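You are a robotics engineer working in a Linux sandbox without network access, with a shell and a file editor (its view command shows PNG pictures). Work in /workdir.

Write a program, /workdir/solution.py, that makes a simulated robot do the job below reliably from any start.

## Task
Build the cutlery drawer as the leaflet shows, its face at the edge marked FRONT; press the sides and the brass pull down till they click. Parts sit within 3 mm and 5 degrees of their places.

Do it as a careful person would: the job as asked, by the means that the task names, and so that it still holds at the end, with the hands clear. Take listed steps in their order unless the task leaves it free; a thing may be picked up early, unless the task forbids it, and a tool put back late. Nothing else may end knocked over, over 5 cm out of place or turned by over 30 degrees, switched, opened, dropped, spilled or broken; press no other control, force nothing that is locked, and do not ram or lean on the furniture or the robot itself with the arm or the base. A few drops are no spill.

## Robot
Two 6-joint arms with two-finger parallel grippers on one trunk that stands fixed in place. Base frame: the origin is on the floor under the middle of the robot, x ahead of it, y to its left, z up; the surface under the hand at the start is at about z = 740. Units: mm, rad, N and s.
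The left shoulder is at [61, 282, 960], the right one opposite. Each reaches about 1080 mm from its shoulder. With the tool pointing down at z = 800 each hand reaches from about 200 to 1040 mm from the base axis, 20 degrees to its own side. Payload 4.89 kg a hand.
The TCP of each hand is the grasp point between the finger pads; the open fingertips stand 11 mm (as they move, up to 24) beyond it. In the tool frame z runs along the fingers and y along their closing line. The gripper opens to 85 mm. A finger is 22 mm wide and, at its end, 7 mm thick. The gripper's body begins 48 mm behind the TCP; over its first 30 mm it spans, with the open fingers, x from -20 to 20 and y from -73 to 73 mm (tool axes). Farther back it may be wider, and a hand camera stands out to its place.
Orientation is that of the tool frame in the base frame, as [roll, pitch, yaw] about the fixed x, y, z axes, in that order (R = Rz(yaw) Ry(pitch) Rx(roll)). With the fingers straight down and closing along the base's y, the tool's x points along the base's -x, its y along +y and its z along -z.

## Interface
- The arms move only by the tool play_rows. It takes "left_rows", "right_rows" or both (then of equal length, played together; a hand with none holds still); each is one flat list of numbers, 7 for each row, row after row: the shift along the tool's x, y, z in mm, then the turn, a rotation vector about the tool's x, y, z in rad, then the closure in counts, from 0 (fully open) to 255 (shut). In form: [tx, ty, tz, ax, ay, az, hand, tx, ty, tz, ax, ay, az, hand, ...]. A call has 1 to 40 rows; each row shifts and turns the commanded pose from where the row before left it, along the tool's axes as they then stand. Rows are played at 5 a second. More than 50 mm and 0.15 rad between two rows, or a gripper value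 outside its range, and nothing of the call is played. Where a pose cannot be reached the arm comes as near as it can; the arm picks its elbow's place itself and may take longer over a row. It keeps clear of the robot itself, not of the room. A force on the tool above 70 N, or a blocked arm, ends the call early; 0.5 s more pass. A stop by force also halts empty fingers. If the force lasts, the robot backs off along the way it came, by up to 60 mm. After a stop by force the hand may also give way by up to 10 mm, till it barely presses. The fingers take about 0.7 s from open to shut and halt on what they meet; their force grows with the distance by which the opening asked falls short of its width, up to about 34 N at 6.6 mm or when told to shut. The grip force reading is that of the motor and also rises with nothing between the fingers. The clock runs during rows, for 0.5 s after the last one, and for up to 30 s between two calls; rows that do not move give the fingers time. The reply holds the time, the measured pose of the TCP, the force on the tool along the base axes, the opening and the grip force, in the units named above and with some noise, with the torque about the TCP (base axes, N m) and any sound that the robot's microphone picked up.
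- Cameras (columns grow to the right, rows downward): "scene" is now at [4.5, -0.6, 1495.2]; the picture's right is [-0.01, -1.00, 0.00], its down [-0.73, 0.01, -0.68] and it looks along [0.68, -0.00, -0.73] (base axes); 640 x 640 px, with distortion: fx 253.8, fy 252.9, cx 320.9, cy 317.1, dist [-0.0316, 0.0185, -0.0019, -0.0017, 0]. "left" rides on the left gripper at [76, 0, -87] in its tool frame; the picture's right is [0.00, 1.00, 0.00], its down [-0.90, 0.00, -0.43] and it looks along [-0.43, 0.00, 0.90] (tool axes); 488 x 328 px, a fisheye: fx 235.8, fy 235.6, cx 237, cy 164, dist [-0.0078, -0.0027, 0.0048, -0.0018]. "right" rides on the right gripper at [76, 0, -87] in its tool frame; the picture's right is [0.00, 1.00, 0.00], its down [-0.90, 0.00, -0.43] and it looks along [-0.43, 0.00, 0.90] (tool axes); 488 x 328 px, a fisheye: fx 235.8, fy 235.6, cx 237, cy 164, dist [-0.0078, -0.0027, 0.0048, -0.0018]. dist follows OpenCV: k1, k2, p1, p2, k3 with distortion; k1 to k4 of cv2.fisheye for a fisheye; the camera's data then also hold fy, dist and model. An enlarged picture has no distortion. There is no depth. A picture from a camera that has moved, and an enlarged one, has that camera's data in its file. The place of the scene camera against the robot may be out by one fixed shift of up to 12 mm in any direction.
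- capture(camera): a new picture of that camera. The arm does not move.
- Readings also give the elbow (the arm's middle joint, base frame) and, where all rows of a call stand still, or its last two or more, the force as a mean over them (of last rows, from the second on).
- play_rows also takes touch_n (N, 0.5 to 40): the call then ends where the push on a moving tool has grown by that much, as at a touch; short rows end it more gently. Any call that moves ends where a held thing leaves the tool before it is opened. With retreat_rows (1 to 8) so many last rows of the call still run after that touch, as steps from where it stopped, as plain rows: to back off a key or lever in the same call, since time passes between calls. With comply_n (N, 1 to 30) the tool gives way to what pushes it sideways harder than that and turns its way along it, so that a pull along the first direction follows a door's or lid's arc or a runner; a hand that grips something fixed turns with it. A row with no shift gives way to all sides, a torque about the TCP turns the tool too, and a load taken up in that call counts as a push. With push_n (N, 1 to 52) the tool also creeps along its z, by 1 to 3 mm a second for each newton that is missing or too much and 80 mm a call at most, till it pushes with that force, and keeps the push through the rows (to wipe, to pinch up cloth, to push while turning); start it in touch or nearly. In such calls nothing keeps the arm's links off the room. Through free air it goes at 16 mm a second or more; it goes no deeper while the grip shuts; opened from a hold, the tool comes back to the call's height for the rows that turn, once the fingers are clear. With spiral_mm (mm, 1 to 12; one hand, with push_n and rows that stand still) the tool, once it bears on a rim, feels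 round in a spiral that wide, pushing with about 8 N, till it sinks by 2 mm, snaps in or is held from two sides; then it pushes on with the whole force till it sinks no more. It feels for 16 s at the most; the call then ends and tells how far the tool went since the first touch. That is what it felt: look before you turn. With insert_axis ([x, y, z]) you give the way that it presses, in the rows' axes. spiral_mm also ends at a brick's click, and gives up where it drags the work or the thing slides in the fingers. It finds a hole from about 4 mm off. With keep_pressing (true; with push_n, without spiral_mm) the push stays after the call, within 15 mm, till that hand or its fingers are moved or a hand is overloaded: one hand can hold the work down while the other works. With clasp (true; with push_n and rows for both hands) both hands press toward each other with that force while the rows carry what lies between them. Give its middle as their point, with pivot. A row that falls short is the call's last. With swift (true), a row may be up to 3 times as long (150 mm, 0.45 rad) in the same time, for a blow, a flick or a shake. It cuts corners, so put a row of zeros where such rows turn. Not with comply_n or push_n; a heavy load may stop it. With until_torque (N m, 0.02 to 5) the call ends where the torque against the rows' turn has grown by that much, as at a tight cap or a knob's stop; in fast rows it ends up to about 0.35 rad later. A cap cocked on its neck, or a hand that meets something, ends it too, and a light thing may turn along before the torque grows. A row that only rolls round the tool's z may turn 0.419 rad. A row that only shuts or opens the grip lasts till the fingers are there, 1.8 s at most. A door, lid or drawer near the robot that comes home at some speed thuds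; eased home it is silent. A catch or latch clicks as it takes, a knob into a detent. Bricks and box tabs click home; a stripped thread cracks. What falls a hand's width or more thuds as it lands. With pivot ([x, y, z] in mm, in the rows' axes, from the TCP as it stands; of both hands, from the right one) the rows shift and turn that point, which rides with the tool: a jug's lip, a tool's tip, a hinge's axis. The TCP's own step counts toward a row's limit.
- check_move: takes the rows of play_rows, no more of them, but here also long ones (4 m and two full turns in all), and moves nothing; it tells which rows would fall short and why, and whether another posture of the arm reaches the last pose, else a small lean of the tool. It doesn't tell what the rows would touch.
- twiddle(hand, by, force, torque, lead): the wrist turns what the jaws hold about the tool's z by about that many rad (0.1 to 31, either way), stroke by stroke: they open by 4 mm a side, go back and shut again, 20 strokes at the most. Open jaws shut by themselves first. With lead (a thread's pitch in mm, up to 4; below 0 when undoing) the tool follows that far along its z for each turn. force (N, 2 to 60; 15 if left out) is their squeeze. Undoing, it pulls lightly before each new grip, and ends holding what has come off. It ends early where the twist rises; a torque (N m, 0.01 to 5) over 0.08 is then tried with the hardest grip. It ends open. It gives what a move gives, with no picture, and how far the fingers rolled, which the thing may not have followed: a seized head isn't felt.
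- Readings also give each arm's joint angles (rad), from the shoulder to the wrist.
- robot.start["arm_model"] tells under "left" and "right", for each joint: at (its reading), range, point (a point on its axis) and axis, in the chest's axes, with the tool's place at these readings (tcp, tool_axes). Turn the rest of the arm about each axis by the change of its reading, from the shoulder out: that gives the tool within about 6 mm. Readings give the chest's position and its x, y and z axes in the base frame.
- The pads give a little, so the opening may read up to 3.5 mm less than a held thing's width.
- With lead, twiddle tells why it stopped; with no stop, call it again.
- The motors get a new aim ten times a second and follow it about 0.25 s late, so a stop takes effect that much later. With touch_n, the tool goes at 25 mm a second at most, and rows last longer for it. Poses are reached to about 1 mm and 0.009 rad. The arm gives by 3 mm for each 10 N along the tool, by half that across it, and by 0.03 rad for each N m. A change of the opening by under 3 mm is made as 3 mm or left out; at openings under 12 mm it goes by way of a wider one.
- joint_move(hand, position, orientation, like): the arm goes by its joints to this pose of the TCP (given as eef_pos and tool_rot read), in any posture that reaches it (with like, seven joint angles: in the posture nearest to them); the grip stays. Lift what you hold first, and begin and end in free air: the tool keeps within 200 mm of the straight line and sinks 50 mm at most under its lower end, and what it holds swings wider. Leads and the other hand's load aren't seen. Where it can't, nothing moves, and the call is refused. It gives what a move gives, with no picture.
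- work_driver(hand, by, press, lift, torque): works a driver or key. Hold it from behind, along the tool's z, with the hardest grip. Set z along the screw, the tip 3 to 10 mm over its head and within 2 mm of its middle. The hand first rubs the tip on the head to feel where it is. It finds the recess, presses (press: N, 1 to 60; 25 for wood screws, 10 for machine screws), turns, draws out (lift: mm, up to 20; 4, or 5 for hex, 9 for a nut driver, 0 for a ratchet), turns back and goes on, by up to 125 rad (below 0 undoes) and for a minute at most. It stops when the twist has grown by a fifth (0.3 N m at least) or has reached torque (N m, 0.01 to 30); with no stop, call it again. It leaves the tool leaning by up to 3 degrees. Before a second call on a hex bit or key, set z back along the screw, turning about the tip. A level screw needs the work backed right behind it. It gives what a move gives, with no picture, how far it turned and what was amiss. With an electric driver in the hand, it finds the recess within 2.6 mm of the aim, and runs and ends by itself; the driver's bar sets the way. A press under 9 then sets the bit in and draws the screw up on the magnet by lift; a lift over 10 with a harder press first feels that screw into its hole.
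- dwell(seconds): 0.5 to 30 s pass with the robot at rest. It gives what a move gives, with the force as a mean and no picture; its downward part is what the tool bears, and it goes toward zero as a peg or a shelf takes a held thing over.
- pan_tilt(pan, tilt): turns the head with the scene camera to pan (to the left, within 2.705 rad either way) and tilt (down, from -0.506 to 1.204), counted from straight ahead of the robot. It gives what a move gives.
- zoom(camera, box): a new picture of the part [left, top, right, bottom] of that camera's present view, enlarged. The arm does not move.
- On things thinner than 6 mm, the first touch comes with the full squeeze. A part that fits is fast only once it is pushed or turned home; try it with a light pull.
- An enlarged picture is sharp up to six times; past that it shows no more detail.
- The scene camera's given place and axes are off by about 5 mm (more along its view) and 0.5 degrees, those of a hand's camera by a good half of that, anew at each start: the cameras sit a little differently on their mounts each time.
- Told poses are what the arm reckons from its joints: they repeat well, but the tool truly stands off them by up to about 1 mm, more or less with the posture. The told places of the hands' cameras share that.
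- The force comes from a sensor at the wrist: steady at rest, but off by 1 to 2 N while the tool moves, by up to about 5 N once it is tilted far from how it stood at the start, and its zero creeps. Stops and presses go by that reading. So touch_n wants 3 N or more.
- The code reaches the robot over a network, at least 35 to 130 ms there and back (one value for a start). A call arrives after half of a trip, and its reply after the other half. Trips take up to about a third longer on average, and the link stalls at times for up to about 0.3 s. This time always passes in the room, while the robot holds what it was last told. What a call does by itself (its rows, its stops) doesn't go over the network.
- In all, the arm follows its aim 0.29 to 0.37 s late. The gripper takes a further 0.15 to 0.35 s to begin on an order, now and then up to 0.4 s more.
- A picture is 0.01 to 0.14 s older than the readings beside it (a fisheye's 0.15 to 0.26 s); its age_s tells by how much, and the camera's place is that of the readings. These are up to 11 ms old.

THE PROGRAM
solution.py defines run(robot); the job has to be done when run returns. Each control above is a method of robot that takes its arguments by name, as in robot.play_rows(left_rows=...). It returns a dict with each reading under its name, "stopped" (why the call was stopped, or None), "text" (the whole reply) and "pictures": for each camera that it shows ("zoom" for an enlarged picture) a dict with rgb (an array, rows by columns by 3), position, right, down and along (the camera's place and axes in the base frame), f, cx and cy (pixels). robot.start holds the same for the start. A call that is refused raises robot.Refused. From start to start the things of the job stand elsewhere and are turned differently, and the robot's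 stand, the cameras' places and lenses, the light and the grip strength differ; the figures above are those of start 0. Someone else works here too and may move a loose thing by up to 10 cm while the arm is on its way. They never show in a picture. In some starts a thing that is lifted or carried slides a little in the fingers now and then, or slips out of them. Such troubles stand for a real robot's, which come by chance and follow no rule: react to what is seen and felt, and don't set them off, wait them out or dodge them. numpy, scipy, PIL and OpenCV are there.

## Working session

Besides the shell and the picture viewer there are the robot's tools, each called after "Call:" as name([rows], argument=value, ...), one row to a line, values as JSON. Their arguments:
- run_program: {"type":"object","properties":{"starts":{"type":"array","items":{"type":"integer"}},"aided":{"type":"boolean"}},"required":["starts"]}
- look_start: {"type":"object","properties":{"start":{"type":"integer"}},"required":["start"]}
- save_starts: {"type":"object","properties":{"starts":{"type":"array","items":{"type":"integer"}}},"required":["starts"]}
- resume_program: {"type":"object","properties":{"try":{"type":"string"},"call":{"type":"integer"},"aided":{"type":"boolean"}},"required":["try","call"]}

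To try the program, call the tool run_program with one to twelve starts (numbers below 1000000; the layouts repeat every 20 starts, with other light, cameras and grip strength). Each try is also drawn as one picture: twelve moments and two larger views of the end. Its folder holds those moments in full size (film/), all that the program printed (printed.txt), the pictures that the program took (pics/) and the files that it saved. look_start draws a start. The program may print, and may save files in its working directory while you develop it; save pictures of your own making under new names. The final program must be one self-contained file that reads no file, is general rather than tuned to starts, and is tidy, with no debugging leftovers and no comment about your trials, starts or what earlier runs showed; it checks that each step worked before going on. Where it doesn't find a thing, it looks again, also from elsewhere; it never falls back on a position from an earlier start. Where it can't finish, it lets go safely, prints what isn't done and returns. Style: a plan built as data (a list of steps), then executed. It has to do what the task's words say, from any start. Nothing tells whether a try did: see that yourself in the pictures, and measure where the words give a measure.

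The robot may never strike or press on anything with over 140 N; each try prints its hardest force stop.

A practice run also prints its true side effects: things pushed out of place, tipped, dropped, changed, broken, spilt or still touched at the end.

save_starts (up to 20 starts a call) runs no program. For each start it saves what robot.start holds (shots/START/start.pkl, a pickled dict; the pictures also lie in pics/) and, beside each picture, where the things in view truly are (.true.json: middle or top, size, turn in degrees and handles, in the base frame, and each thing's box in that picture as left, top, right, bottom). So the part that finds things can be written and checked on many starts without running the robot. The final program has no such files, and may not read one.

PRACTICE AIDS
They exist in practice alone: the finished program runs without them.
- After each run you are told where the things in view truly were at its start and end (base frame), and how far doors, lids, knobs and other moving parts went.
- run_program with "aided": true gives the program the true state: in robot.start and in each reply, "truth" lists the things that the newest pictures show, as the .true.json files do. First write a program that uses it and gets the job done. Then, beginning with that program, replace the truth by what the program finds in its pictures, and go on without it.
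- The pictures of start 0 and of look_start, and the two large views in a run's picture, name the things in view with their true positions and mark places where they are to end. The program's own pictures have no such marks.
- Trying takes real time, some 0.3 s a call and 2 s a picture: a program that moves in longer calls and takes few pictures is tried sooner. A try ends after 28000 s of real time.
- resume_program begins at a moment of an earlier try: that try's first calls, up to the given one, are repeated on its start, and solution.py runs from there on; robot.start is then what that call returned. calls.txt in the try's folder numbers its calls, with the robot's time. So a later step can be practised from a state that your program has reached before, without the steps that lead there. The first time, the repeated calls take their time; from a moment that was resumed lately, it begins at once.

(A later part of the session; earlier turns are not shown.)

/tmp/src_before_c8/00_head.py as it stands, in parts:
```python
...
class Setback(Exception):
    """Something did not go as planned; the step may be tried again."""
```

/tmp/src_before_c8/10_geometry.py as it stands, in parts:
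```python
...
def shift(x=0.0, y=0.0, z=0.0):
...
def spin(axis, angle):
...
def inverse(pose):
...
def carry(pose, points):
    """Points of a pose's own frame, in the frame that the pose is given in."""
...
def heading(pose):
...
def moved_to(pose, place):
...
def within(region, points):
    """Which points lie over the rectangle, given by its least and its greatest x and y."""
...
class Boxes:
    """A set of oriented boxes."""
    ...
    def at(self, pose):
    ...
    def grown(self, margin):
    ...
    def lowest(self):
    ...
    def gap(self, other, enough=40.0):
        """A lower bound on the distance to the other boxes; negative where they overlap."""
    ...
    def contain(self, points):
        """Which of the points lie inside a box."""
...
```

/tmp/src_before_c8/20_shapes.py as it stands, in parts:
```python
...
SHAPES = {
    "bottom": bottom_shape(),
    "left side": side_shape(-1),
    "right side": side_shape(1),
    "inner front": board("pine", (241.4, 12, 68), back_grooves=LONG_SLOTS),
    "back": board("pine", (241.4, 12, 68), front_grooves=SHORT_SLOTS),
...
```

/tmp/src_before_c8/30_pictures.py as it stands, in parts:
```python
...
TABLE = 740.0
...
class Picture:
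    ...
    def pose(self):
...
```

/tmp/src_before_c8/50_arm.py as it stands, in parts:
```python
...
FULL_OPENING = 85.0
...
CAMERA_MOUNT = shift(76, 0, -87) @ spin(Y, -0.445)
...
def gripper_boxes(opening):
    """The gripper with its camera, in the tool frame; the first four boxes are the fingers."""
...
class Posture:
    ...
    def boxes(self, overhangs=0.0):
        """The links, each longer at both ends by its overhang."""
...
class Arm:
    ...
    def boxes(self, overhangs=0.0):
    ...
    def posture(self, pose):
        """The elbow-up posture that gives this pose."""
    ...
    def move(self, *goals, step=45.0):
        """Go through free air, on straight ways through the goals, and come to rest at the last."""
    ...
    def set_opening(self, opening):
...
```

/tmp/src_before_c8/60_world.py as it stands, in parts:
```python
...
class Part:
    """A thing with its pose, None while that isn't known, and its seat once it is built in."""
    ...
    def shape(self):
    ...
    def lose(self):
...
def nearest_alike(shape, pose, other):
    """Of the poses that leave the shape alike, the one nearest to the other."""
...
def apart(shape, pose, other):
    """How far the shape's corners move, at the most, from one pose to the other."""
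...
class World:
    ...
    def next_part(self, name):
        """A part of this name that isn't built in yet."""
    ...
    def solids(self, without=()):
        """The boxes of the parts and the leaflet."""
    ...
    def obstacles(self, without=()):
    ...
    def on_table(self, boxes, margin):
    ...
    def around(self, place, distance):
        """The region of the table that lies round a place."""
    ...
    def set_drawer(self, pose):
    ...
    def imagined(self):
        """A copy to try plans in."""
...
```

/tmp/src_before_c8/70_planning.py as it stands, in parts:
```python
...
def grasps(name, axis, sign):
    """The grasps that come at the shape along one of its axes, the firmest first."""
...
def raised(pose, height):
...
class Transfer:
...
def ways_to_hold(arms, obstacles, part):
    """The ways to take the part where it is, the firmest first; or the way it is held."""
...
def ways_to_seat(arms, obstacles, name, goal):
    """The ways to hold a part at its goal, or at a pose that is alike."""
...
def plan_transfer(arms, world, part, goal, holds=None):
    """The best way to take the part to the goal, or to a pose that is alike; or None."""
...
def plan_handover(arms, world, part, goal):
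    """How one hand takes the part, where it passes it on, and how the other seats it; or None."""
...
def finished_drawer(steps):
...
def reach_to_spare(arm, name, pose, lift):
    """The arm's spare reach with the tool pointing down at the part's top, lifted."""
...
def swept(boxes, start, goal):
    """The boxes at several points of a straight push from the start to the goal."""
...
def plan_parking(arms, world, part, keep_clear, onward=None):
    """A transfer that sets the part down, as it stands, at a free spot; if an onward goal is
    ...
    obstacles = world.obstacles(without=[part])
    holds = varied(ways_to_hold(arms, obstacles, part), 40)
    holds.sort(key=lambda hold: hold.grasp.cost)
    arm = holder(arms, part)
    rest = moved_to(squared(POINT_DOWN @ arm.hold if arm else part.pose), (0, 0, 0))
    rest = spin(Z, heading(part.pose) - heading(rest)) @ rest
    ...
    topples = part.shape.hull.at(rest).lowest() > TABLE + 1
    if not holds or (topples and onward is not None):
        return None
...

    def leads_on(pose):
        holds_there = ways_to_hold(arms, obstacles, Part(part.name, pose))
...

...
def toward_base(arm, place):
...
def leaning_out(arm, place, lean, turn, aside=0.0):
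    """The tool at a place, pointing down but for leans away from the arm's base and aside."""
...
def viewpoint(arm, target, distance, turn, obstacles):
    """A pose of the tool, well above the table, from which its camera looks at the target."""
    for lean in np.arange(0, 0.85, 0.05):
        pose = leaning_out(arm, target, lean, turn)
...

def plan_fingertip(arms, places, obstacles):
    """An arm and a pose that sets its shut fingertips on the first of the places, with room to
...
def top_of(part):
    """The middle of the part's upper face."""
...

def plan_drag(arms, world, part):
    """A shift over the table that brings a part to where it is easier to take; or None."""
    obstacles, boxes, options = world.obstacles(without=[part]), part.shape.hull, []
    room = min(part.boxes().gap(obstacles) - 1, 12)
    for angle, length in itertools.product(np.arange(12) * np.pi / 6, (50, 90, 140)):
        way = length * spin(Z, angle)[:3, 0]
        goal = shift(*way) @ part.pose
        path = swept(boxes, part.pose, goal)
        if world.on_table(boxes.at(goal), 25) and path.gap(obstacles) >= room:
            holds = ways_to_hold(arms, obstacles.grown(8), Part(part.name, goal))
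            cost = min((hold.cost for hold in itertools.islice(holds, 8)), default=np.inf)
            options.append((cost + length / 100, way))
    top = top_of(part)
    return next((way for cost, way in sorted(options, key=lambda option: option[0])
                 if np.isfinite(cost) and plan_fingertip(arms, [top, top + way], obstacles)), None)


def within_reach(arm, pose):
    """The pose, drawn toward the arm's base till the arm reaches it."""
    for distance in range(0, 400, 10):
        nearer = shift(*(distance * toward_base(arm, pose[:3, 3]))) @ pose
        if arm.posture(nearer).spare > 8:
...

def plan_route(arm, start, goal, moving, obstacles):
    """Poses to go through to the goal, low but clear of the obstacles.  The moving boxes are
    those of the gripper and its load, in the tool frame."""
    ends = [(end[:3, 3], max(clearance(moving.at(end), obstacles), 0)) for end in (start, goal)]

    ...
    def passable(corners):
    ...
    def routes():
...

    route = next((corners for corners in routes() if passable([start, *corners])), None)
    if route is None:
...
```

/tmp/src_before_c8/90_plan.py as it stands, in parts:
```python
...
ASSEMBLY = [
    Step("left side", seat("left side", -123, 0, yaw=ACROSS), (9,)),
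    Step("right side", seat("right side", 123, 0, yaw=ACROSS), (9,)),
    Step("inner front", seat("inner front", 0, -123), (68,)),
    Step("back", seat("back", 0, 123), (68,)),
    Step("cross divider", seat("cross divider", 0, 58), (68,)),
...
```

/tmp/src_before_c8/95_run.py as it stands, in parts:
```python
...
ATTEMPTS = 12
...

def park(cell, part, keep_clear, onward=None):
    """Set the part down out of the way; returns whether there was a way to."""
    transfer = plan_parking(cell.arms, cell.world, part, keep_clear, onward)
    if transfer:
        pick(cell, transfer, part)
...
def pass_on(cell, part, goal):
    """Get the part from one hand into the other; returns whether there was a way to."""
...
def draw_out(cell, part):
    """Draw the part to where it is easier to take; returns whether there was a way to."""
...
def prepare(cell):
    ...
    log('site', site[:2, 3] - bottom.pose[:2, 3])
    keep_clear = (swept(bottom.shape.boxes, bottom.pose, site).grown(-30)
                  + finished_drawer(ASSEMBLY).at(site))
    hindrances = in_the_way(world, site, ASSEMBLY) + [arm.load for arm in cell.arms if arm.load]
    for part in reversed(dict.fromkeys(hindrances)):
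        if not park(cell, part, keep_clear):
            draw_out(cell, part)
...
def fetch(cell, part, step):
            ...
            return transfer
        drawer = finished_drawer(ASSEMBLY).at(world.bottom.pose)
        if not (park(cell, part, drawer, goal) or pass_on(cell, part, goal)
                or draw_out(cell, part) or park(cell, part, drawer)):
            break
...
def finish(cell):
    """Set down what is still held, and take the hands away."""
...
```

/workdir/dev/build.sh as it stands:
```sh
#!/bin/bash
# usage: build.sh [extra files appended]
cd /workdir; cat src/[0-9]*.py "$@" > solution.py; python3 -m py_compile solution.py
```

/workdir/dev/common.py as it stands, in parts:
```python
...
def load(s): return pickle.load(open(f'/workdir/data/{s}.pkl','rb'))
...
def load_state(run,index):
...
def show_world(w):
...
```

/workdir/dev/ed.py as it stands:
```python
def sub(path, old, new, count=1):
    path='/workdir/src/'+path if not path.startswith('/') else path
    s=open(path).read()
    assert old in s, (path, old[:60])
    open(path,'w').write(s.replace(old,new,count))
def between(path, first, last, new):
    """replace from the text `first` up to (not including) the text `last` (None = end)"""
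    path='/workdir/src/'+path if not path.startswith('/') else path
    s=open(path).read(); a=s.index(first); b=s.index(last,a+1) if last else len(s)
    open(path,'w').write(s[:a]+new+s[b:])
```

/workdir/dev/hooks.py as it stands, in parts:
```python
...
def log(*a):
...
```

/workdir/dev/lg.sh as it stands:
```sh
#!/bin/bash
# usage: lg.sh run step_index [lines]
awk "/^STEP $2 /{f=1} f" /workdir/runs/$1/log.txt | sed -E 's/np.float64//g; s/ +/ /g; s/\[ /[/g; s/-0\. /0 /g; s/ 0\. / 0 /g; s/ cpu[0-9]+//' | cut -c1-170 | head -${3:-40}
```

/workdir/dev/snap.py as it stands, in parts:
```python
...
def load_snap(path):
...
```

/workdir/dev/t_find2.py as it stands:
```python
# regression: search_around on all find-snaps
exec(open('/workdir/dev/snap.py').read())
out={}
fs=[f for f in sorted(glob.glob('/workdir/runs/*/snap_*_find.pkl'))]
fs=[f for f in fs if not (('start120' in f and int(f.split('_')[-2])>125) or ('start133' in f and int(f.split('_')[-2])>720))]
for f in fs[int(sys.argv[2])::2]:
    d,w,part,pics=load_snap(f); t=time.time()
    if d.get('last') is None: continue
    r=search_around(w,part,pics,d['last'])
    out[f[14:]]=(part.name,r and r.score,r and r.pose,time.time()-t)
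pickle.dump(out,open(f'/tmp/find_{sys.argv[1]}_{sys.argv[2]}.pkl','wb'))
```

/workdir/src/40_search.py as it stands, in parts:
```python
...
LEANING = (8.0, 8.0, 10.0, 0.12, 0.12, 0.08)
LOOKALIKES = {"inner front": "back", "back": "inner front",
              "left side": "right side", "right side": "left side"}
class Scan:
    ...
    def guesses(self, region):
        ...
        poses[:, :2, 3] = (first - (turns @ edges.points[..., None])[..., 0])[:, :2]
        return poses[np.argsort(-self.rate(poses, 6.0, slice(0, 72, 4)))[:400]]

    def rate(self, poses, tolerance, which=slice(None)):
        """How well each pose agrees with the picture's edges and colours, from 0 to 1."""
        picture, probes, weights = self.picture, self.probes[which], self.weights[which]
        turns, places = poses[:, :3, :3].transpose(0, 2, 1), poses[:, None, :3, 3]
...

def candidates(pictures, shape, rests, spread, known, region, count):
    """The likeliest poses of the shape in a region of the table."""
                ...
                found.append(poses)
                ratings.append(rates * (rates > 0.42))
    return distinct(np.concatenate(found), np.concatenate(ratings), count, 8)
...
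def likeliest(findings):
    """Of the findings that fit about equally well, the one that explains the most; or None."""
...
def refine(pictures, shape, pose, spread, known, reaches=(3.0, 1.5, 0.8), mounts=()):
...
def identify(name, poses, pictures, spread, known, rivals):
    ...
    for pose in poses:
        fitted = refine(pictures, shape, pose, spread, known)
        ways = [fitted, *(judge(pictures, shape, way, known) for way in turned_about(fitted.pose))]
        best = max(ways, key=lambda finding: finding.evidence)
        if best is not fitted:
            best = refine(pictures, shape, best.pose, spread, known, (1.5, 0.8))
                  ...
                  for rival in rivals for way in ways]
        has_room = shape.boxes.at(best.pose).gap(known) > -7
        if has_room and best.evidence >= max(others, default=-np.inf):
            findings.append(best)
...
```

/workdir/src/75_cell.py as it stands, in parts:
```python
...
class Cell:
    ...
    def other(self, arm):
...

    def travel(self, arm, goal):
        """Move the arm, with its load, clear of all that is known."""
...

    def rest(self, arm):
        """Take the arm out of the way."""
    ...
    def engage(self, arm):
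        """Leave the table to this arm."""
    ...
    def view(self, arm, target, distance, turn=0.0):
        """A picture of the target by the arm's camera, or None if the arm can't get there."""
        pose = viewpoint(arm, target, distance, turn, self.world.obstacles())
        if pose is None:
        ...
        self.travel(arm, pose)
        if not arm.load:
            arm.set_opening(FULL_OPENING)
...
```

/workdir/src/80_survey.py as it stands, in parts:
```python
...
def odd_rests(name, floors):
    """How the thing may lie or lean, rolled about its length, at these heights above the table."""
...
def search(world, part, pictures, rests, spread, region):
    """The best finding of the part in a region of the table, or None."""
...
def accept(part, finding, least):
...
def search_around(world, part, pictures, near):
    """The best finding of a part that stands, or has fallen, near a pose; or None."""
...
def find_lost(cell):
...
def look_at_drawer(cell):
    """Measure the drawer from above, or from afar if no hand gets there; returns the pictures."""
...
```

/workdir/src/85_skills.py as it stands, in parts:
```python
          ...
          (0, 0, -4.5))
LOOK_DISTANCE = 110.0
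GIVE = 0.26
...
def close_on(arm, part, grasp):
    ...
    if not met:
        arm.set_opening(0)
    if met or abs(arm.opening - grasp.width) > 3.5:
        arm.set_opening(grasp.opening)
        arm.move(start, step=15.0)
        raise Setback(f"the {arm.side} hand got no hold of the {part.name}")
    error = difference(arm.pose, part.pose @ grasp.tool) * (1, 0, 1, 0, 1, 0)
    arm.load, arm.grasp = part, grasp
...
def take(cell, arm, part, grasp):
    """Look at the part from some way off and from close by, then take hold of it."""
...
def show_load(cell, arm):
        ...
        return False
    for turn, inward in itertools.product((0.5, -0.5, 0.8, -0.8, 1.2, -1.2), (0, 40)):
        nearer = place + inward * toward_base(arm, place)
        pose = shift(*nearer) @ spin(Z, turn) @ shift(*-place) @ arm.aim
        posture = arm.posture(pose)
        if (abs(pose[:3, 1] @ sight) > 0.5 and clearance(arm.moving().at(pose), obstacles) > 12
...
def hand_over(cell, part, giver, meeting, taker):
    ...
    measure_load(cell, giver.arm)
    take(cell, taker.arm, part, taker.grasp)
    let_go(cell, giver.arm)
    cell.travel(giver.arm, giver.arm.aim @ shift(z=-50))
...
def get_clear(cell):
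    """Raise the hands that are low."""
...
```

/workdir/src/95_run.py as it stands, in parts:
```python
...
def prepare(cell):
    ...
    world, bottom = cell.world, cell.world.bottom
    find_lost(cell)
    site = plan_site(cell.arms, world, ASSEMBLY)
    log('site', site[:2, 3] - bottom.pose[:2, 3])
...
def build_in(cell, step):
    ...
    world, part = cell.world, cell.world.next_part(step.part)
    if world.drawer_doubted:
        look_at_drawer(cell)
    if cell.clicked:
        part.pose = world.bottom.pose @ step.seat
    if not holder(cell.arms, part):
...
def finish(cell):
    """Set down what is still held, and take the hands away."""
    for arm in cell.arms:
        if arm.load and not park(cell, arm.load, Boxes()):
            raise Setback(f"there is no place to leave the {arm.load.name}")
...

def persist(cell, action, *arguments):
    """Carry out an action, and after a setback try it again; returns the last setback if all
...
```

```bash
cd /workdir && export OMP_NUM_THREADS=1 OPENBLAS_NUM_THREADS=1; cat > /tmp/e3.py <<'EOF'
exec(open('/workdir/dev/ed.py').read())
sub('40_search.py','''def candidates(pictures, shape,''','''def has_room(shape, pose, known):
    """Whether the shape keeps out of the known boxes, but for a corner that may have moved one."""
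    return (shape.boxes.at(pose).gap(known) > -7
            or known.contain(carry(pose, shape.edges.points[::3])).mean() < 0.1)


def candidates(pictures, shape,''')
sub('40_search.py','''                ratings.append(rates * (rates > 0.42))''','''                ratings.append(rates * (rates > 0.42) * [has_room(shape, p, known) for p in poses])''')
sub('40_search.py','''        fitted = refine(pictures, shape, pose, spread, known)
''','''        fitted = refine(pictures, shape, pose, spread, known)
        if spread is LEANING:
            fitted = likeliest([fitted, refine(pictures, shape, pose, spread, known, FAR_REACHES)])
''')
sub('40_search.py','''        has_room = shape.boxes.at(best.pose).gap(known) > -7
        if has_room and best''','''        if has_room(shape, best.pose, known) and best''')
sub('40_search.py','LOOKALIKES =','FAR_REACHES = (10.0, 5.0, 2.5, 1.2, 0.8)\nLOOKALIKES =')
EOF
python3 /tmp/e3.py; (python3 dev/t_find2.py b 0 & python3 dev/t_find2.py b 1; wait); cat > dev/cmp_find.py <<'EOF'
exec(open('/workdir/dev/common.py').read())
L=lambda t:{**pickle.load(open(f'/tmp/find_{t}_0.pkl','rb')),**pickle.load(open(f'/tmp/find_{t}_1.pkl','rb'))}
A,B=L(sys.argv[1]),L(sys.argv[2]); print(len(A),np.mean([v[3] for v in A.values()]),np.mean([v[3] for v in B.values()]))
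for k in sorted(A):
    a,b=A[k],B[k]
    if a[2] is None or b[2] is None:
        if (a[2] is None)!=(b[2] is None): print(k,a[:2],b[:2])
        continue
    S=SHAPES[a[0]]; dist=apart(S,nearest_alike(S,a[2],b[2]),b[2])
    if dist>3 or abs(a[1]-b[1])>0.05: print(k[:-9],a[0],'%.2f %.2f'%(a[1],b[1]),round(dist),a[2][:3,3].round(0),a[2][2,:3].round(1),b[2][:3,3].round(0),b[2][2,:3].round(1))
EOF
python3 dev/cmp_find.py a b
```

```text
99 4.060068075102989 4.344843156409986
016_start66/snap_451 pull 0.64 0.66 3 [936. 258. 750.] [-0. -0.  1.] [938. 258. 748.] [ 0. -0.  1.]
018_start82/snap_031 inner front 0.61 0.61 5 [ 695. -450.  769.] [-0. -0.  1.] [ 693. -449.  770.] [-0.  -0.1  1. ]
022_start120/snap_103 right side 0.15 0.76 72 [702. -94. 795.] [ 0. -0.  1.] [ 700. -126.  778.] [-0.   0.8  0.5]
022_start120/snap_114 right side 0.36 0.38 20 [ 679. -121.  799.] [ 0.  -0.9  0.5] [ 683. -125.  788.] [ 0.1 -0.9  0.5]
022_start120/snap_120 right side 0.36 0.40 279 [ 679. -121.  799.] [ 0.  -0.9  0.5] [ 687. -123.  791.] [-0.   0.8  0.5]
022_start133/snap_191 right side 0.11 0.65 119 [769.  84. 795.] [0. 0. 1.] [739. 104. 764.] [-0.   1.  -0.1]
022_start133/snap_195 right side 0.53 0.85 7 [734. 103. 770.] [-0.   1.   0.1] [739. 104. 765.] [-0.   1.   0.1]
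022_start133/snap_201 right side 0.56 0.86 6 [735. 103. 769.] [-0.   1.   0.1] [739. 104. 765.] [-0.   1.   0.1]
022_start133/snap_206 right side 0.66 0.86 5 [740. 105. 767.] [-0.   1.   0.1] [739. 104. 765.] [-0.   1.   0.1]
022_start136/snap_036 short divider 0.67 0.67 3 [669. 325. 772.] [-0.  0.  1.] [670. 326. 773.] [0.  0.1 1. ]
```

```bash
cd /workdir && export OMP_NUM_THREADS=1 OPENBLAS_NUM_THREADS=1; cat > /tmp/t.py <<'EOF'
exec(open('/workdir/dev/snap.py').read())
for a in ('022_start120:107','022_start120:114'):
    d,w,part,pics=load_snap(a); near=d['last']
    known=w.solids(without=[part]).grown(1.5)
    poses=candidates(pics,part.shape,odd_rests(part.name,(4,22,57,80)),LEANING,known,w.around(near[:3,3],260),10)
    for P in poses:
        f=refine(pics,part.shape,P,LEANING,known)
        f2=refine(pics,part.shape,P,LEANING,known,(10,5,2.5,1.2,0.8))
        print(P[:3,3].round(0),P[2,:3].round(2),'->',f.pose[:3,3].round(0),round(f.score,2),round(part.shape.boxes.at(f.pose).gap(known),1),'|',f2.pose[:3,3].round(0),round(f2.score,2),f2.pose[2,:3].round(2),round(part.shape.boxes.at(f2.pose).gap(known),1), known.contain(carry(f2.pose, part.shape.edges.points[::3])).mean())
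    print()
EOF
python3 /tmp/t.py
```

```text
[ 679. -122.  798.] [-0.05  0.84  0.54] -> [ 679. -121.  799.] 0.4 -5.2 | [ 679. -125.  801.] 0.36 [-0.04  0.86  0.51] -5.5 0.013636363636363636
[ 693. -126.  783.] [-0.02  0.83  0.56] -> [ 695. -126.  781.] 0.47 -10.1 | [ 702. -127.  776.] 0.86 [0.   0.84 0.53] -10.2 0.18636363636363637
[ 691. -126.  783.] [-0.05 -0.84 -0.55] -> [ 694. -126.  779.] 0.54 -10.7 | [ 700. -127.  776.] 0.65 [-0.02 -0.84 -0.53] -10.6 0.15
[ 686. -123.  794.] [-0.05  0.84  0.53] -> [ 686. -123.  795.] 0.34 -7.7 | [ 686. -125.  793.] 0.39 [-0.03  0.86  0.51] -8.8 0.02727272727272727
[ 680. -123.  794.] [ 0.09 -0.85  0.52] -> [ 679. -123.  794.] 0.35 -6.1 | [ 679. -125.  796.] 0.36 [ 0.07 -0.88  0.47] -5.5 0.01818181818181818
[ 702. -127.  777.] [-0.    0.81  0.58] -> [ 702. -127.  776.] 0.86 -10.2 | [ 702. -127.  776.] 0.86 [0.   0.84 0.53] -10.2 0.18636363636363637
[638. 140. 842.] [-0.09  0.02  1.  ] -> [642. 141. 838.] 0.55 -8.9 | [650. 143. 835.] 0.57 [-0.11  0.05  0.99] -11.5 0.22272727272727272
[643. 140. 837.] [ 0. -0.  1.] -> [644. 141. 835.] 0.52 -6.2 | [649. 142. 833.] 0.55 [ 0.05 -0.05  1.  ] -9.5 0.1590909090909091
[636. 136. 850.] [-0.05 -0.04  1.  ] -> [642. 138. 843.] 0.56 -4.1 | [643. 139. 839.] 0.62 [-0.12 -0.03  0.99] -6.3 0.17272727272727273
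[631. 139. 842.] [-0.01  0.    1.  ] -> [632. 138. 841.] 0.5 -3.4 | [637. 140. 842.] 0.51 [ 0.03 -0.05  1.  ] -7.1 0.13636363636363635

[ 703. -128.  774.] [0.   0.83 0.56] -> [ 703. -127.  776.] 0.87 -10.2 | [ 703. -127.  776.] 0.87 [0.   0.85 0.53] -10.2 0.18636363636363637
[ 679. -122.  798.] [-0.05  0.84  0.54] -> [ 679. -121.  799.] 0.39 -5.2 | [ 679. -123.  800.] 0.33 [-0.05  0.86  0.51] -5.0 0.00909090909090909
[ 693. -126.  783.] [-0.02  0.83  0.56] -> [ 696. -126.  780.] 0.51 -10.2 | [ 703. -127.  776.] 0.87 [0.   0.85 0.53] -10.2 0.18636363636363637
[ 691. -126.  783.] [-0.05 -0.84 -0.55] -> [ 695. -126.  778.] 0.57 -11.0 | [ 700. -127.  776.] 0.67 [-0.02 -0.85 -0.53] -10.7 0.16363636363636364
[ 686. -123.  794.] [-0.05  0.84  0.53] -> [ 686. -123.  794.] 0.34 -7.6 | [ 687. -124.  792.] 0.36 [-0.03  0.86  0.52] -7.1 0.02727272727272727
[ 680. -123.  794.] [ 0.09 -0.85  0.52] -> [ 680. -123.  792.] 0.36 -6.5 | [ 683. -125.  788.] 0.38 [ 0.09 -0.87  0.48] -9.4 0.02727272727272727
[ 701. -127.  773.] [ 0.1  -0.98  0.15] -> [ 702. -128.  772.] 0.47 -15.7 | [ 702. -128.  772.] 0.54 [ 0.04 -0.96  0.27] -14.7 0.08181818181818182
[638. 140. 842.] [-0.09  0.02  1.  ] -> [641. 141. 841.] 0.56 -8.2 | [646. 140. 840.] 0.53 [-0.08  0.04  1.  ] -8.4 0.19545454545454546
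[643. 140. 837.] [ 0. -0.  1.] -> [643. 141. 836.] 0.55 -7.0 | [645. 141. 838.] 0.53 [ 0.05 -0.04  1.  ] -8.4 0.1409090909090909
[636. 136. 850.] [-0.05 -0.04  1.  ] -> [640. 137. 847.] 0.53 -2.8 | [642. 138. 845.] 0.6 [-0.09 -0.03  1.  ] -3.8 0.11363636363636363
```

```bash
cd /workdir && export OMP_NUM_THREADS=1 OPENBLAS_NUM_THREADS=1; cat > /tmp/e3.py <<'EOF'
exec(open('/workdir/dev/ed.py').read())
between('40_search.py','def has_room(','def candidates(','''def has_room(shape, pose, known):
    """Whether the shape keeps out of the known boxes, but for a corner that may have moved one."""
    inside = np.mgrid[-0.9:0.9:9j, -0.4:0.4:2j, -0.7:0.7:3j].reshape(3, -1).T * shape.half
    return shape.boxes.at(pose).gap(known) > -7 or known.contain(carry(pose, inside)).mean() < 0.1


''')
EOF
python3 /tmp/e3.py; (python3 dev/t_find2.py b 0 & python3 dev/t_find2.py b 1; wait); python3 dev/cmp_find.py a b
```

```text
99 4.060068075102989 4.224923495090369
016_start66/snap_451 pull 0.64 0.66 3 [936. 258. 750.] [-0. -0.  1.] [938. 258. 748.] [ 0. -0.  1.]
018_start82/snap_031 inner front 0.61 0.61 5 [ 695. -450.  769.] [-0. -0.  1.] [ 693. -449.  770.] [-0.  -0.1  1. ]
022_start120/snap_103 right side 0.15 0.83 74 [702. -94. 795.] [ 0. -0.  1.] [ 703. -127.  776.] [0.  0.8 0.5]
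022_start120/snap_107 right side 0.40 0.86 38 [ 679. -121.  799.] [-0.   0.9  0.5] [ 702. -127.  776.] [0.  0.8 0.5]
022_start120/snap_114 right side 0.36 0.87 296 [ 679. -121.  799.] [ 0.  -0.9  0.5] [ 703. -127.  776.] [0.  0.8 0.5]
022_start120/snap_120 right side 0.36 0.87 296 [ 679. -121.  799.] [ 0.  -0.9  0.5] [ 703. -127.  775.] [0.  0.8 0.5]
022_start133/snap_191 right side 0.11 0.65 119 [769.  84. 795.] [0. 0. 1.] [739. 104. 764.] [-0.   1.  -0.1]
022_start133/snap_195 right side 0.53 0.85 7 [734. 103. 770.] [-0.   1.   0.1] [739. 104. 765.] [-0.   1.   0.1]
022_start133/snap_201 right side 0.56 0.86 6 [735. 103. 769.] [-0.   1.   0.1] [739. 104. 765.] [-0.   1.   0.1]
022_start133/snap_206 right side 0.66 0.86 5 [740. 105. 767.] [-0.   1.   0.1] [739. 104. 765.] [-0.   1.   0.1]
022_start136/snap_036 short divider 0.67 0.67 3 [669. 325. 772.] [-0.  0.  1.] [670. 326. 773.] [0.  0.1 1. ]
```

```bash
cd /workdir && export OMP_NUM_THREADS=1 OPENBLAS_NUM_THREADS=1; cat > /tmp/t.py <<'EOF'
exec(open('/workdir/dev/snap.py').read())
for i in (1,2,3,4,13):
    s,w,arms=load_state('022_start133',i); print(i,w.bottom.pose[:3,3].round(0),np.degrees(heading(w.bottom.pose)).round(0))
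show_world(w); print(w.table)
part=w.next_part('pull'); step=ASSEMBLY[10]
goal=w.bottom.pose@step.seat; print(goal[:3,3])
print([(h.arm.side,round(h.cost,1)) for h in ways_to_seat(arms,w.obstacles(without=[part]),'pull',goal)][:10])
print([(h.arm.side,round(h.cost,1)) for h in ways_to_hold(arms,w.obstacles(without=[part]),part)][:10])
t=plan_transfer(arms,w,part,goal); print(t and (t.arm.side,t.cost))
EOF
python3 /tmp/t.py; bash dev/lg.sh 022_start133 13 24;  bash dev/lg.sh 022_start133 1 12
```

```text
1 [805. -11. 746.] 84.0
2 [749. -19. 746.] 76.0
3 [749. -18. 746.] 76.0
4 [750. -18. 746.] 76.0
13 [750. -18. 746.] 76.0
bottom         (array([750.1, -17.9, 746.1]), 'up', array([0., 0., 1.]), 'yaw', np.float64(76.4)) built
left side      (array([ 721.1, -137.5,  786.1]), 'up', array([0., 0., 1.]), 'yaw', np.float64(166.4)) built
right side     (array([779. , 101.6, 786.1]), 'up', array([0., 0., 1.]), 'yaw', np.float64(166.4)) built
inner front    (array([869.6, -46.9, 786.1]), 'up', array([0., 0., 1.]), 'yaw', np.float64(76.4)) built
back           (array([630.5,  11. , 786.1]), 'up', array([0., 0., 1.]), 'yaw', np.float64(76.4)) built
cross divider  (array([693.7,  -4.3, 774.6]), 'up', array([0., 0., 1.]), 'yaw', np.float64(76.4)) built
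long divider   (array([768. , -82. , 774.6]), 'up', array([0., 0., 1.]), 'yaw', np.float64(166.4)) built
long divider   (array([781.6, -25.6, 774.6]), 'up', array([0., 0., 1.]), 'yaw', np.float64(166.4)) built
long divider   (array([795.3,  30.8, 774.6]), 'up', array([0., 0., 1.]), 'yaw', np.float64(166.4)) built
short divider  (array([653. , -34.3, 774.6]), 'up', array([0., 0., 1.]), 'yaw', np.float64(166.4)) built
short divider  (array([671.2,  41. , 774.6]), 'up', array([0., 0., 1.]), 'yaw', np.float64(166.4)) built
face           (array([891.2, -52.1, 790.6]), 'up', array([0., 0., 1.]), 'yaw', np.float64(76.4)) built
pull           (array([953.9, 462.5, 759.1]), 'up', array([0.01, 0.59, 0.81]), 'yaw', np.float64(115.0)) 
till           (array([1015.3, -408.4,  751. ]), 'up', array([0., 0., 1.]), 'yaw', np.float64(63.9)) 
[[ 602. -650.]
 [1300.  630.]]
[891.17 -52.12 790.64]
[]
[('left', np.float64(4.2)), ('left', np.float64(5.0)), ('left', np.float64(4.3)), ('left', np.float64(5.0)), ('left', np.float64(5.7)), ('left', np.float64(6.5)), ('left', np.float64(5.8)), ('left', np.float64(6.5))]
None
STEP 13 #587 pull
[971s #587] build_in pull
[971s #587] park pull 
[971s #587] pick pull
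 scores ((0.44), (0.44))
SETBACK the pull stands otherwise than it seemed
[991s #594] get_clear
[991s #594] build_in pull
[991s #594] park pull 
[991s #594] drag pull 
[1028s #600] get_clear
[1031s #602] find pull
[1031s #602] look_for pull 
 found [((0.16), -72), ((0.66), 142), ((0.68), 153)]
 at [836.65 462.41 747.74] up [0. 0.01 1. ] err None
 found [((0.17), -139), ((0.67), 303), ((0.56), 199)]
 at [836.37 462.31 748.08] up [0 0 1.] err None
[1043s #612] park pull 
[1043s #612] drag pull 
[1084s #618] get_clear
[1087s #620] find pull
[1087s #620] look_for pull 
 found [((0.62), 128), ((0.68), 155), ((0.47), 63)]
 at [882.85 462.47 748.11] up [0 0 1.] err None
STEP 1 #28 
[54s #28] prepare
site [-60. 0.]
[54s #28] drag bottom 
 drawer 0.81
STEP 2 #38 left side
[94s #38] build_in left side
[94s #38] pick left side
 scores ((0.88), (0.88))
 confirm [0.3 0.4 0 0 0 -1.4] err None
 scores ((0.85), (0.84))
 confirm [-0.1 -0.3 0 0 0 0.1] err None
```

```bash
cd /workdir && export OMP_NUM_THREADS=1 OPENBLAS_NUM_THREADS=1; cat > /tmp/t.py <<'EOF'
exec(open('/workdir/dev/snap.py').read())
s,w,arms=load_state('022_start133',13)
part=w.next_part('pull'); step=ASSEMBLY[11]
goal=w.bottom.pose@step.seat; print(goal[:3,3])
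part.pose=shift(836,462,748)@spin(Z,np.radians(115))
obs=w.obstacles(without=[part])
print([(h.arm.side,round(h.cost,1),(goal@h.grasp.tool)[:3,2].round(1)) for h in ways_to_seat(arms,obs,'pull',goal)][:10])
print([(h.arm.side,round(h.cost,1)) for h in ways_to_hold(arms,obs,part)][:10])
t=plan_transfer(arms,w,part,goal); print(t and (t.arm.side,t.cost))
print([reach_to_spare(a,'pull',goal,0) for a in arms],[reach_to_spare(a,'pull',goal,30) for a in arms])
for dx in (0,-10,-20,-30):
    B=shift(dx)@w.bottom.pose; w2=w.imagined(); w2.set_drawer(B); obs=w2.obstacles(without=[w2.next_part('pull')])
    print(dx,[(h.arm.side,round(h.cost,1)) for h in ways_to_seat(arms,obs,'pull',B@step.seat)][:4])
print(len(grasps('pull',2,-1.0)))
for g in grasps('pull',2,-1.0)[:60:3]: print(g.tool[:3,3].round(1),g.tool[:3,2].round(2),g.tool[:3,1],g.width,g.opening,round(g.cost,1))
EOF
python3 /tmp/t.py; bash dev/lg.sh 022_start133 0 30
```

```text
[899.14 -54.05 830.14]
[('right', np.float64(1.5), array([ 0. ,  0.2, -1. ])), ('right', np.float64(1.5), array([ 0. ,  0.2, -1. ])), ('right', np.float64(1.6), array([ 0. ,  0.2, -1. ])), ('right', np.float64(1.6), array([ 0. ,  0.2, -1. ])), ('right', np.float64(2.1), array([ 0.1,  0.3, -0.9])), ('right', np.float64(2.1), array([ 0.1,  0.3, -0.9])), ('right', np.float64(2.2), array([ 0.1,  0.3, -0.9])), ('right', np.float64(2.2), array([ 0.1,  0.3, -0.9])), ('right', np.float64(3.4), array([ 0. ,  0.2, -1. ])), ('right', np.float64(3.4), array([ 0. ,  0.2, -1. ]))]
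[('left', np.float64(0.0)), ('left', np.float64(1.1)), ('left', np.float64(0.0)), ('left', np.float64(0.0)), ('left', np.float64(0.1)), ('left', np.float64(1.2)), ('left', np.float64(0.1)), ('left', np.float64(0.1)), ('left', np.float64(1.0)), ('left', np.float64(1.0))]
None
[np.float64(-49.875600807272576), np.float64(-1.5409513598550575)] [np.float64(-54.55799114206934), np.float64(-6.502552948963057)]
0 [('right', np.float64(1.5)), ('right', np.float64(1.5)), ('right', np.float64(1.6)), ('right', np.float64(1.6))]
-10 [('right', np.float64(1.1)), ('right', np.float64(1.1)), ('right', np.float64(1.2)), ('right', np.float64(1.2))]
-20 [('right', np.float64(1.0)), ('right', np.float64(1.0)), ('right', np.float64(1.1)), ('right', np.float64(1.1))]
-30 [('right', np.float64(0.7)), ('right', np.float64(0.7)), ('right', np.float64(0.8)), ('right', np.float64(0.8))]
144
[ 0.   0.  14.9] [ 0.  0. -1.] [1. 0. 0.] 50.0 68 0.0
[ 0.   0.  16.1] [ 0.  0. -1.] [ 0. -1.  0.] 42.0 60 0.0
[ 0.   0.  16.6] [ 0.  0. -1.] [0. 1. 0.] 42.0 60 0.1
[ 0.  -2.3 16.5] [ 0.    0.17 -0.99] [1. 0. 0.] 50.0 68 1.0
[-2.5  0.  17.7] [ 0.17  0.   -0.99] [0. 1. 0.] 42.0 60 1.0
[-2.5  0.  17.7] [ 0.17  0.   -0.99] [ 0. -1.  0.] 42.0 60 1.0
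[ 0.  -2.4 17. ] [ 0.    0.17 -0.99] [-1.  0.  0.] 50.0 68 1.1
[ 2.6  0.  18.2] [-0.17  0.   -0.99] [0. 1. 0.] 42.0 60 1.1
[ 0.   0.  14.9] [ 0.  0. -1.] [1. 0. 0.] 50.0 58 1.5
[ 0.   0.  16.1] [ 0.  0. -1.] [ 0. -1.  0.] 42.0 50 1.5
[ 0.   0.  16.6] [ 0.  0. -1.] [0. 1. 0.] 42.0 50 1.6
[ 0.  -4.6 17.4] [ 0.    0.34 -0.94] [1. 0. 0.] 50.0 68 2.1
[-5.   0.  18.6] [ 0.34  0.   -0.94] [0. 1. 0.] 42.0 60 2.1
[-5.   0.  18.6] [ 0.34  0.   -0.94] [ 0. -1.  0.] 42.0 60 2.1
[ 0.  -4.7 17.9] [ 0.    0.34 -0.94] [-1.  0.  0.] 50.0 68 2.2
[ 5.1  0.  19.1] [-0.34  0.   -0.94] [0. 1. 0.] 42.0 60 2.2
[ 0.   2.3 16.5] [ 0.   -0.17 -0.99] [1. 0. 0.] 50.0 58 2.5
[ 0.   2.3 16.5] [ 0.   -0.17 -0.99] [-1.  0.  0.] 50.0 58 2.5
[ 2.5  0.  17.7] [-0.17  0.   -0.99] [ 0. -1.  0.] 42.0 50 2.5
[ 0.  -2.4 17. ] [ 0.    0.17 -0.99] [1. 0. 0.] 50.0 58 2.6
STEP 0 #0 
[0s #0] survey
STEP 1 #28 
[54s #28] prepare
site [-60. 0.]
[54s #28] drag bottom 
 drawer 0.81
STEP 2 #38 left side
[94s #38] build_in left side
[94s #38] pick left side
 scores ((0.88), (0.88))
 confirm [0.3 0.4 0 0 0 -1.4] err None
 scores ((0.85), (0.84))
 confirm [-0.1 -0.3 0 0 0 0.1] err None
transfer left 0.5448858312877887
[114s #49] insert left left side 
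 drawer 0.92
 part 0.56 [4.9 0 2. -0.1 -117.2 -0.2] err None drawer [-0.4 0.6 -0.9] err None
 drawer 0.59
 part 0.48 [-0.2 0 -2. -0.1 -37.9 -0.5] err None drawer [-0.2 0.1 -0.5] err None
 drawer 0.62
 part 0.48 [2.3 0 -0.1 0.2 -9.8 -0.2] err None drawer [0.3 -0.4 -0.2] err None
 drawer 0.63
 part 0.50 [2.7 0 0.9 0.1 -16.5 0 ] err None drawer [-0.1 0.2 -0.1] err None
 drawer 0.64
 part 0.49 [3.3 0 1.6 0.2 -34. -0.1] err None drawer [0.1 -0.2 -0.1] err None
 reach [-0.4 0.1 -0.3 1.2 -7.4 -4.6]
 rim 9 force [0.2 -0.1 13.3] [0.22, 0.29, 0.06] None
 short 12.5 (0, 0)
 drawer 0.65
```

```bash
cd /workdir; python3 - <<'EOF'
import glob,re
for f in sorted(glob.glob('/workdir/runs/0[12]*/log.txt')):
    step=''
    for l in open(f):
        if l.startswith('STEP'): step=l.strip()
        m=re.search(r'drawer \[([^\]]*)\]',l)
        if m:
            v=[float(x) for x in m.group(1).split()]
            if max(abs(v[0]),abs(v[1]))>5 or abs(v[2])>30: print(f[14:-8],step,v)
EOF
```

```text
014_start56  [0.4, 5.7, -1.1, 0.9]
```

```bash
cd /workdir && export OMP_NUM_THREADS=1 OPENBLAS_NUM_THREADS=1; cat > /tmp/e4.py <<'EOF'
exec(open('/workdir/dev/ed.py').read())
# B: more room to show the load
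between('85_skills.py','    for turn, inward in itertools.product((0.5','        posture = arm.posture(pose)','''    for (inward, rise), turn in itertools.product(SHOWING_ROOM, (0.5, -0.5, 0.8, -0.8, 1.2, -1.2)):
        nearer = place + inward * toward_base(arm, place) + rise * Z
        pose = shift(*nearer) @ spin(Z, turn) @ shift(*-place) @ arm.aim
''')
sub('85_skills.py','LOOK_DISTANCE = ','SHOWING_ROOM = ((0, 0), (40, 0), (0, 40), (40, 80), (100, 80), (170, 80))\nLOOK_DISTANCE = ')
# C: the fingers have to be empty
sub('85_skills.py','''    arm.set_opening(0)
    cell.travel(arm, raised(pose, 15))
''','''    arm.set_opening(0)
    if arm.opening > 3.5:
        arm.set_opening(arm.opening + 18)
        raise Setback(f"something is still between the fingers of the {arm.side} hand")
    cell.travel(arm, raised(pose, 15))
''')
# D: views with a load
between('70_planning.py','''    for lean in np.arange(0, 0.85, 0.05):''','            return pose\n    return None\n\n\ndef plan_fingertip','''    moving = arm.moving() if arm.load else gripper_boxes(FULL_OPENING)
    for lean in np.arange(0, 0.85, 0.05):
        pose = leaning_out(arm, target, lean, turn)
        pose = moved_to(pose, 2 * target - carry(pose @ CAMERA_MOUNT, distance * Z))
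        pose = raised(pose, max(0, TABLE + 138 - moving.at(pose).lowest()))
        if arm.posture(pose).easy and moving.at(pose).gap(obstacles) > 25:
''')
between('70_planning.py','''    route = next((corners for corners in routes()''',None,'''    return next((corners for corners in routes() if passable([start, *corners])), None)


''')
sub('70_planning.py','''    """Poses to go through to the goal, low but clear of the obstacles.  The moving boxes are
    those of the gripper and its load, in the tool frame."""
''','''    """Poses to go through to the goal, low but clear of the obstacles; None if there are none."""
    start, moving = arm.aim, arm.moving()
''')
sub('70_planning.py','def plan_route(arm, start, goal, moving, obstacles):','def plan_route(arm, goal, obstacles):')
between('75_cell.py','    def travel(','    def rest(','''    def route(self, arm, goal):
        obstacles = self.world.obstacles(without=[arm.load]) + self.other(arm).boxes()
        return plan_route(arm, goal, obstacles)

    def travel(self, arm, goal):
        """Move the arm, with its load, clear of all that is known."""
        route = self.route(arm, goal)
        if route is None:
            raise Setback(f"the {arm.side} hand has no clear way")
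        arm.move(*route)

''')
between('75_cell.py','        pose = viewpoint(','        if not arm.load:','''        pose = viewpoint(arm, target, distance, turn, self.world.obstacles(without=[arm.load]))
        if pose is None or self.other(arm).load:
            return None
        self.engage(arm)
        route = self.route(arm, pose)
        if route is None:
            return None
        arm.move(*route)
''')
# F: findings have to lie in the region
sub('40_search.py','''                ratings.append(rates * (rates > 0.42) * [has_room(shape, p, known) for p in poses])''',
'''                ratings.append(rates * (rates > 0.42) * within(region, poses[:, :3, 3])
                               * [has_room(shape, pose, known) for pose in poses])''')
# G: parking within reach of the hand that goes on
between('70_planning.py','    if not holds or (topples','    def leads_on(','''    seatings = holds if onward is None else list(ways_to_seat(arms, obstacles, part.name, onward))
    if not holds or not seatings or (topples and onward is not None):
        return None
    bases = [np.array([arm.base[:2] for arm in {way.arm for way in ways}])
             for ways in (holds, seatings)]
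    spots = []
    for x, y in itertools.product(range(440, 960, 25), range(-700, 701, 35)):
        remoteness = max(np.linalg.norm(group - (x, y), axis=1).min() for group in bases)
        cost = np.linalg.norm(part.pose[:2, 3] - (x, y)) + 2 * max(0, remoteness - 750)
        if remoteness < 950:
            spots += [(cost + 30 * abs(turn), x, y, turn) for turn in np.arange(-3, 5) * np.pi / 4]

''')
# H: a drag has to gain something
between('70_planning.py','def plan_drag(','def within_reach(','''def plan_drag(arms, world, part):
    """A shift over the table that brings a part to where it is easier to take; or None."""
    obstacles, boxes, options = world.obstacles(without=[part]), part.shape.hull, []
    room = min(part.boxes().gap(obstacles) - 1, 12)

    def cost_at(pose):
        holds = ways_to_hold(arms, obstacles.grown(8), Part(part.name, pose))
        return min((hold.cost for hold in itertools.islice(holds, 8)), default=np.inf)

    for angle, length in itertools.product(np.arange(12) * np.pi / 6, (50, 90, 140)):
        way = length * spin(Z, angle)[:3, 0]
        goal = shift(*way) @ part.pose
        path = swept(boxes, part.pose, goal)
        if world.on_table(boxes.at(goal), 25) and path.gap(obstacles) >= room:
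            options.append((cost_at(goal) + length / 100, way))
    top, present = top_of(part), cost_at(part.pose)
    return next((way for cost, way in sorted(options, key=lambda option: option[0])
                 if cost < present and plan_fingertip(arms, [top, top + way], obstacles)), None)


''')
# E: the giver's hold follows what the taker sees
sub('85_skills.py','''    take(cell, taker.arm, part, taker.grasp)
''','''    expected = part.pose
    try:
        take(cell, taker.arm, part, taker.grasp)
    finally:
        part.pose = expected if part.pose is None else part.pose
        giver.arm.hold = inverse(giver.arm.pose) @ part.pose
''')
# I: escalation
between('95_run.py','def persist(','PLAN = ','''def start_afresh(cell, step=None):
    """Set down what is held, take the hands away, and doubt the drawer and the step's part."""
    cell.world.drawer_doubted = True
    part = step and cell.world.next_part(step.part)
    finish(cell)
    if part and part.pose is not None:
        part.lose()


def persist(cell, action, *arguments):
    """Carry out an action, and after a setback try it again; afresh, if that setback has come
    before.  Returns the last setback if all attempts fail, else None."""
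    troubles = []
    for _ in range(ATTEMPTS):
        try:
            if troubles:
                get_clear(cell)
                if troubles.count(troubles[-1]) % 2 == 0:
                    start_afresh(cell, *arguments)
            action(cell, *arguments)
            return None
        except Setback as setback:
            log('SETBACK', setback)
            troubles.append(str(setback))
    return troubles[-1]


''')
sub('95_run.py','''    find_lost(cell)
    site =''','''    if world.drawer_doubted:
        look_at_drawer(cell)
    find_lost(cell)
    site =''')
sub('95_run.py','''        if arm.load and not park(cell, arm.load, Boxes()):''','''        if arm.load and not park(cell, arm.load, drawer):''')
sub('95_run.py','''    """Set down what is still held, and take the hands away."""
''','''    """Set down what is still held, and take the hands away."""
''')
EOF
python3 /tmp/e4.py; grep -n "plan_route" src/* dev/*.py | cut -c1-120
```

```text
src/70_planning.py:377:def plan_route(arm, goal, obstacles):
src/75_cell.py:74:        return plan_route(arm, goal, obstacles)
```

```bash
cd /workdir && export OMP_NUM_THREADS=1 OPENBLAS_NUM_THREADS=1; cat > /tmp/e5.py <<'EOF'
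exec(open('/workdir/dev/ed.py').read())
sub('95_run.py','''def park(cell, part, keep_clear, onward=None):
    """Set the part down out of the way; returns whether there was a way to."""
    transfer = plan_parking(cell.arms, cell.world, part, keep_clear, onward)
''','''def park(cell, part, onward=None, site=None):
    """Set the part down clear of the drawer and of its way to a new site; returns whether there
    was a way to."""
    bottom = cell.world.bottom
    site = bottom.pose if site is None else site
    keep_clear = (swept(bottom.shape.boxes, bottom.pose, site).grown(-30)
                  + finished_drawer(ASSEMBLY).at(site))
    transfer = plan_parking(cell.arms, cell.world, part, keep_clear, onward)
''')
sub('95_run.py','''    keep_clear = (swept(bottom.shape.boxes, bottom.pose, site).grown(-30)
                  + finished_drawer(ASSEMBLY).at(site))
    hindrances''','''    hindrances''')
sub('95_run.py','park(cell, part, keep_clear):','park(cell, part, site=site):')
sub('95_run.py','''        drawer = finished_drawer(ASSEMBLY).at(world.bottom.pose)
        if not (park(cell, part, drawer, goal) or pass_on(cell, part, goal)
                or draw_out(cell, part) or park(cell, part, drawer)):''','''        if not (park(cell, part, onward=goal) or pass_on(cell, part, goal)
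                or draw_out(cell, part) or park(cell, part)):''')
sub('95_run.py','park(cell, arm.load, drawer)','park(cell, arm.load)')
EOF
python3 /tmp/e5.py; cat > /tmp/t.py <<'EOF'
exec(open('/workdir/dev/snap.py').read())
def options(arms,w,part,step):
    goal=w.bottom.pose@step.seat; keep=finished_drawer(ASSEMBLY).at(w.bottom.pose); t=time.time()
    print(part.name,'holds',[(h.arm.side,round(float(h.cost),1)) for h in ways_to_hold(arms,w.obstacles(without=[part]),part)][:4])
    r=plan_transfer(arms,w,part,goal); print(' transfer',r and (r.arm.side,r.cost))
    r=plan_parking(arms,w,part,keep,goal); print(' onward',r and (r.arm.side,r.cost,r.goal[:3,3]),time.time()-t)
    r=plan_handover(arms,w,part,goal); print(' handover',r and (r[0].arm.side,r[0].cost,r[2].cost),time.time()-t)
    print(' drag',plan_drag(arms,w,part),time.time()-t)
    r=plan_parking(arms,w,part,keep); print(' park',r and (r.arm.side,r.cost,r.goal[:3,3]),time.time()-t)
s,w,arms=load_state('022_start133',13)
part=w.next_part('pull'); part.pose=shift(836,462,748)@spin(Z,np.radians(115))
options(arms,w,part,ASSEMBLY[11])
d,w,part,pics=load_snap('022_start120:107')
f=search_around(w,part,pics,d['last']); accept(part,f,0.6); print(part.pose.round(2))
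options(arms,w,part,ASSEMBLY[1])
face=w.next_part('face'); face.pose=shift(y=-9)@face.pose
options(arms,w,part,ASSEMBLY[1])
EOF
python3 /tmp/t.py
```

```text
pull holds [('left', 0.0), ('left', 1.1), ('left', 0.0), ('left', 0.0)]
 transfer None
 onward ('left', np.float64(0.044187636315479985), array([665., 245., 748.])) 0.5350635051727295
 handover None 0.7858953475952148
 drag None 0.9586219787597656
 park ('left', np.float64(0.006411111687977466), array([815., 490., 748.])) 1.0802478790283203
[[   1.     -0.      0.    702.47]
 [   0.01    0.53   -0.84 -126.72]
 [   0.      0.84    0.53  775.62]
 [   0.      0.      0.      1.  ]]
right side holds []
 transfer None
 onward None 1.8521764278411865
 handover None 3.1918387413024902
 drag [121.24  70.     0.  ] 5.3008034229278564
 park None 5.555597543716431
right side holds []
 transfer None
 onward None 1.8341515064239502
 handover None 3.1678969860076904
 drag [140.   0.   0.] 5.296294927597046
 park None 5.570265769958496
```

```bash
cd /workdir && bash dev/build.sh dev/hooks.py dev/hooks2.py && python3 -m pyflakes solution.py 2>/dev/null | head; awk 'length>100' src/*.py | grep -v '^ *log('
```

```text
(no output)
```

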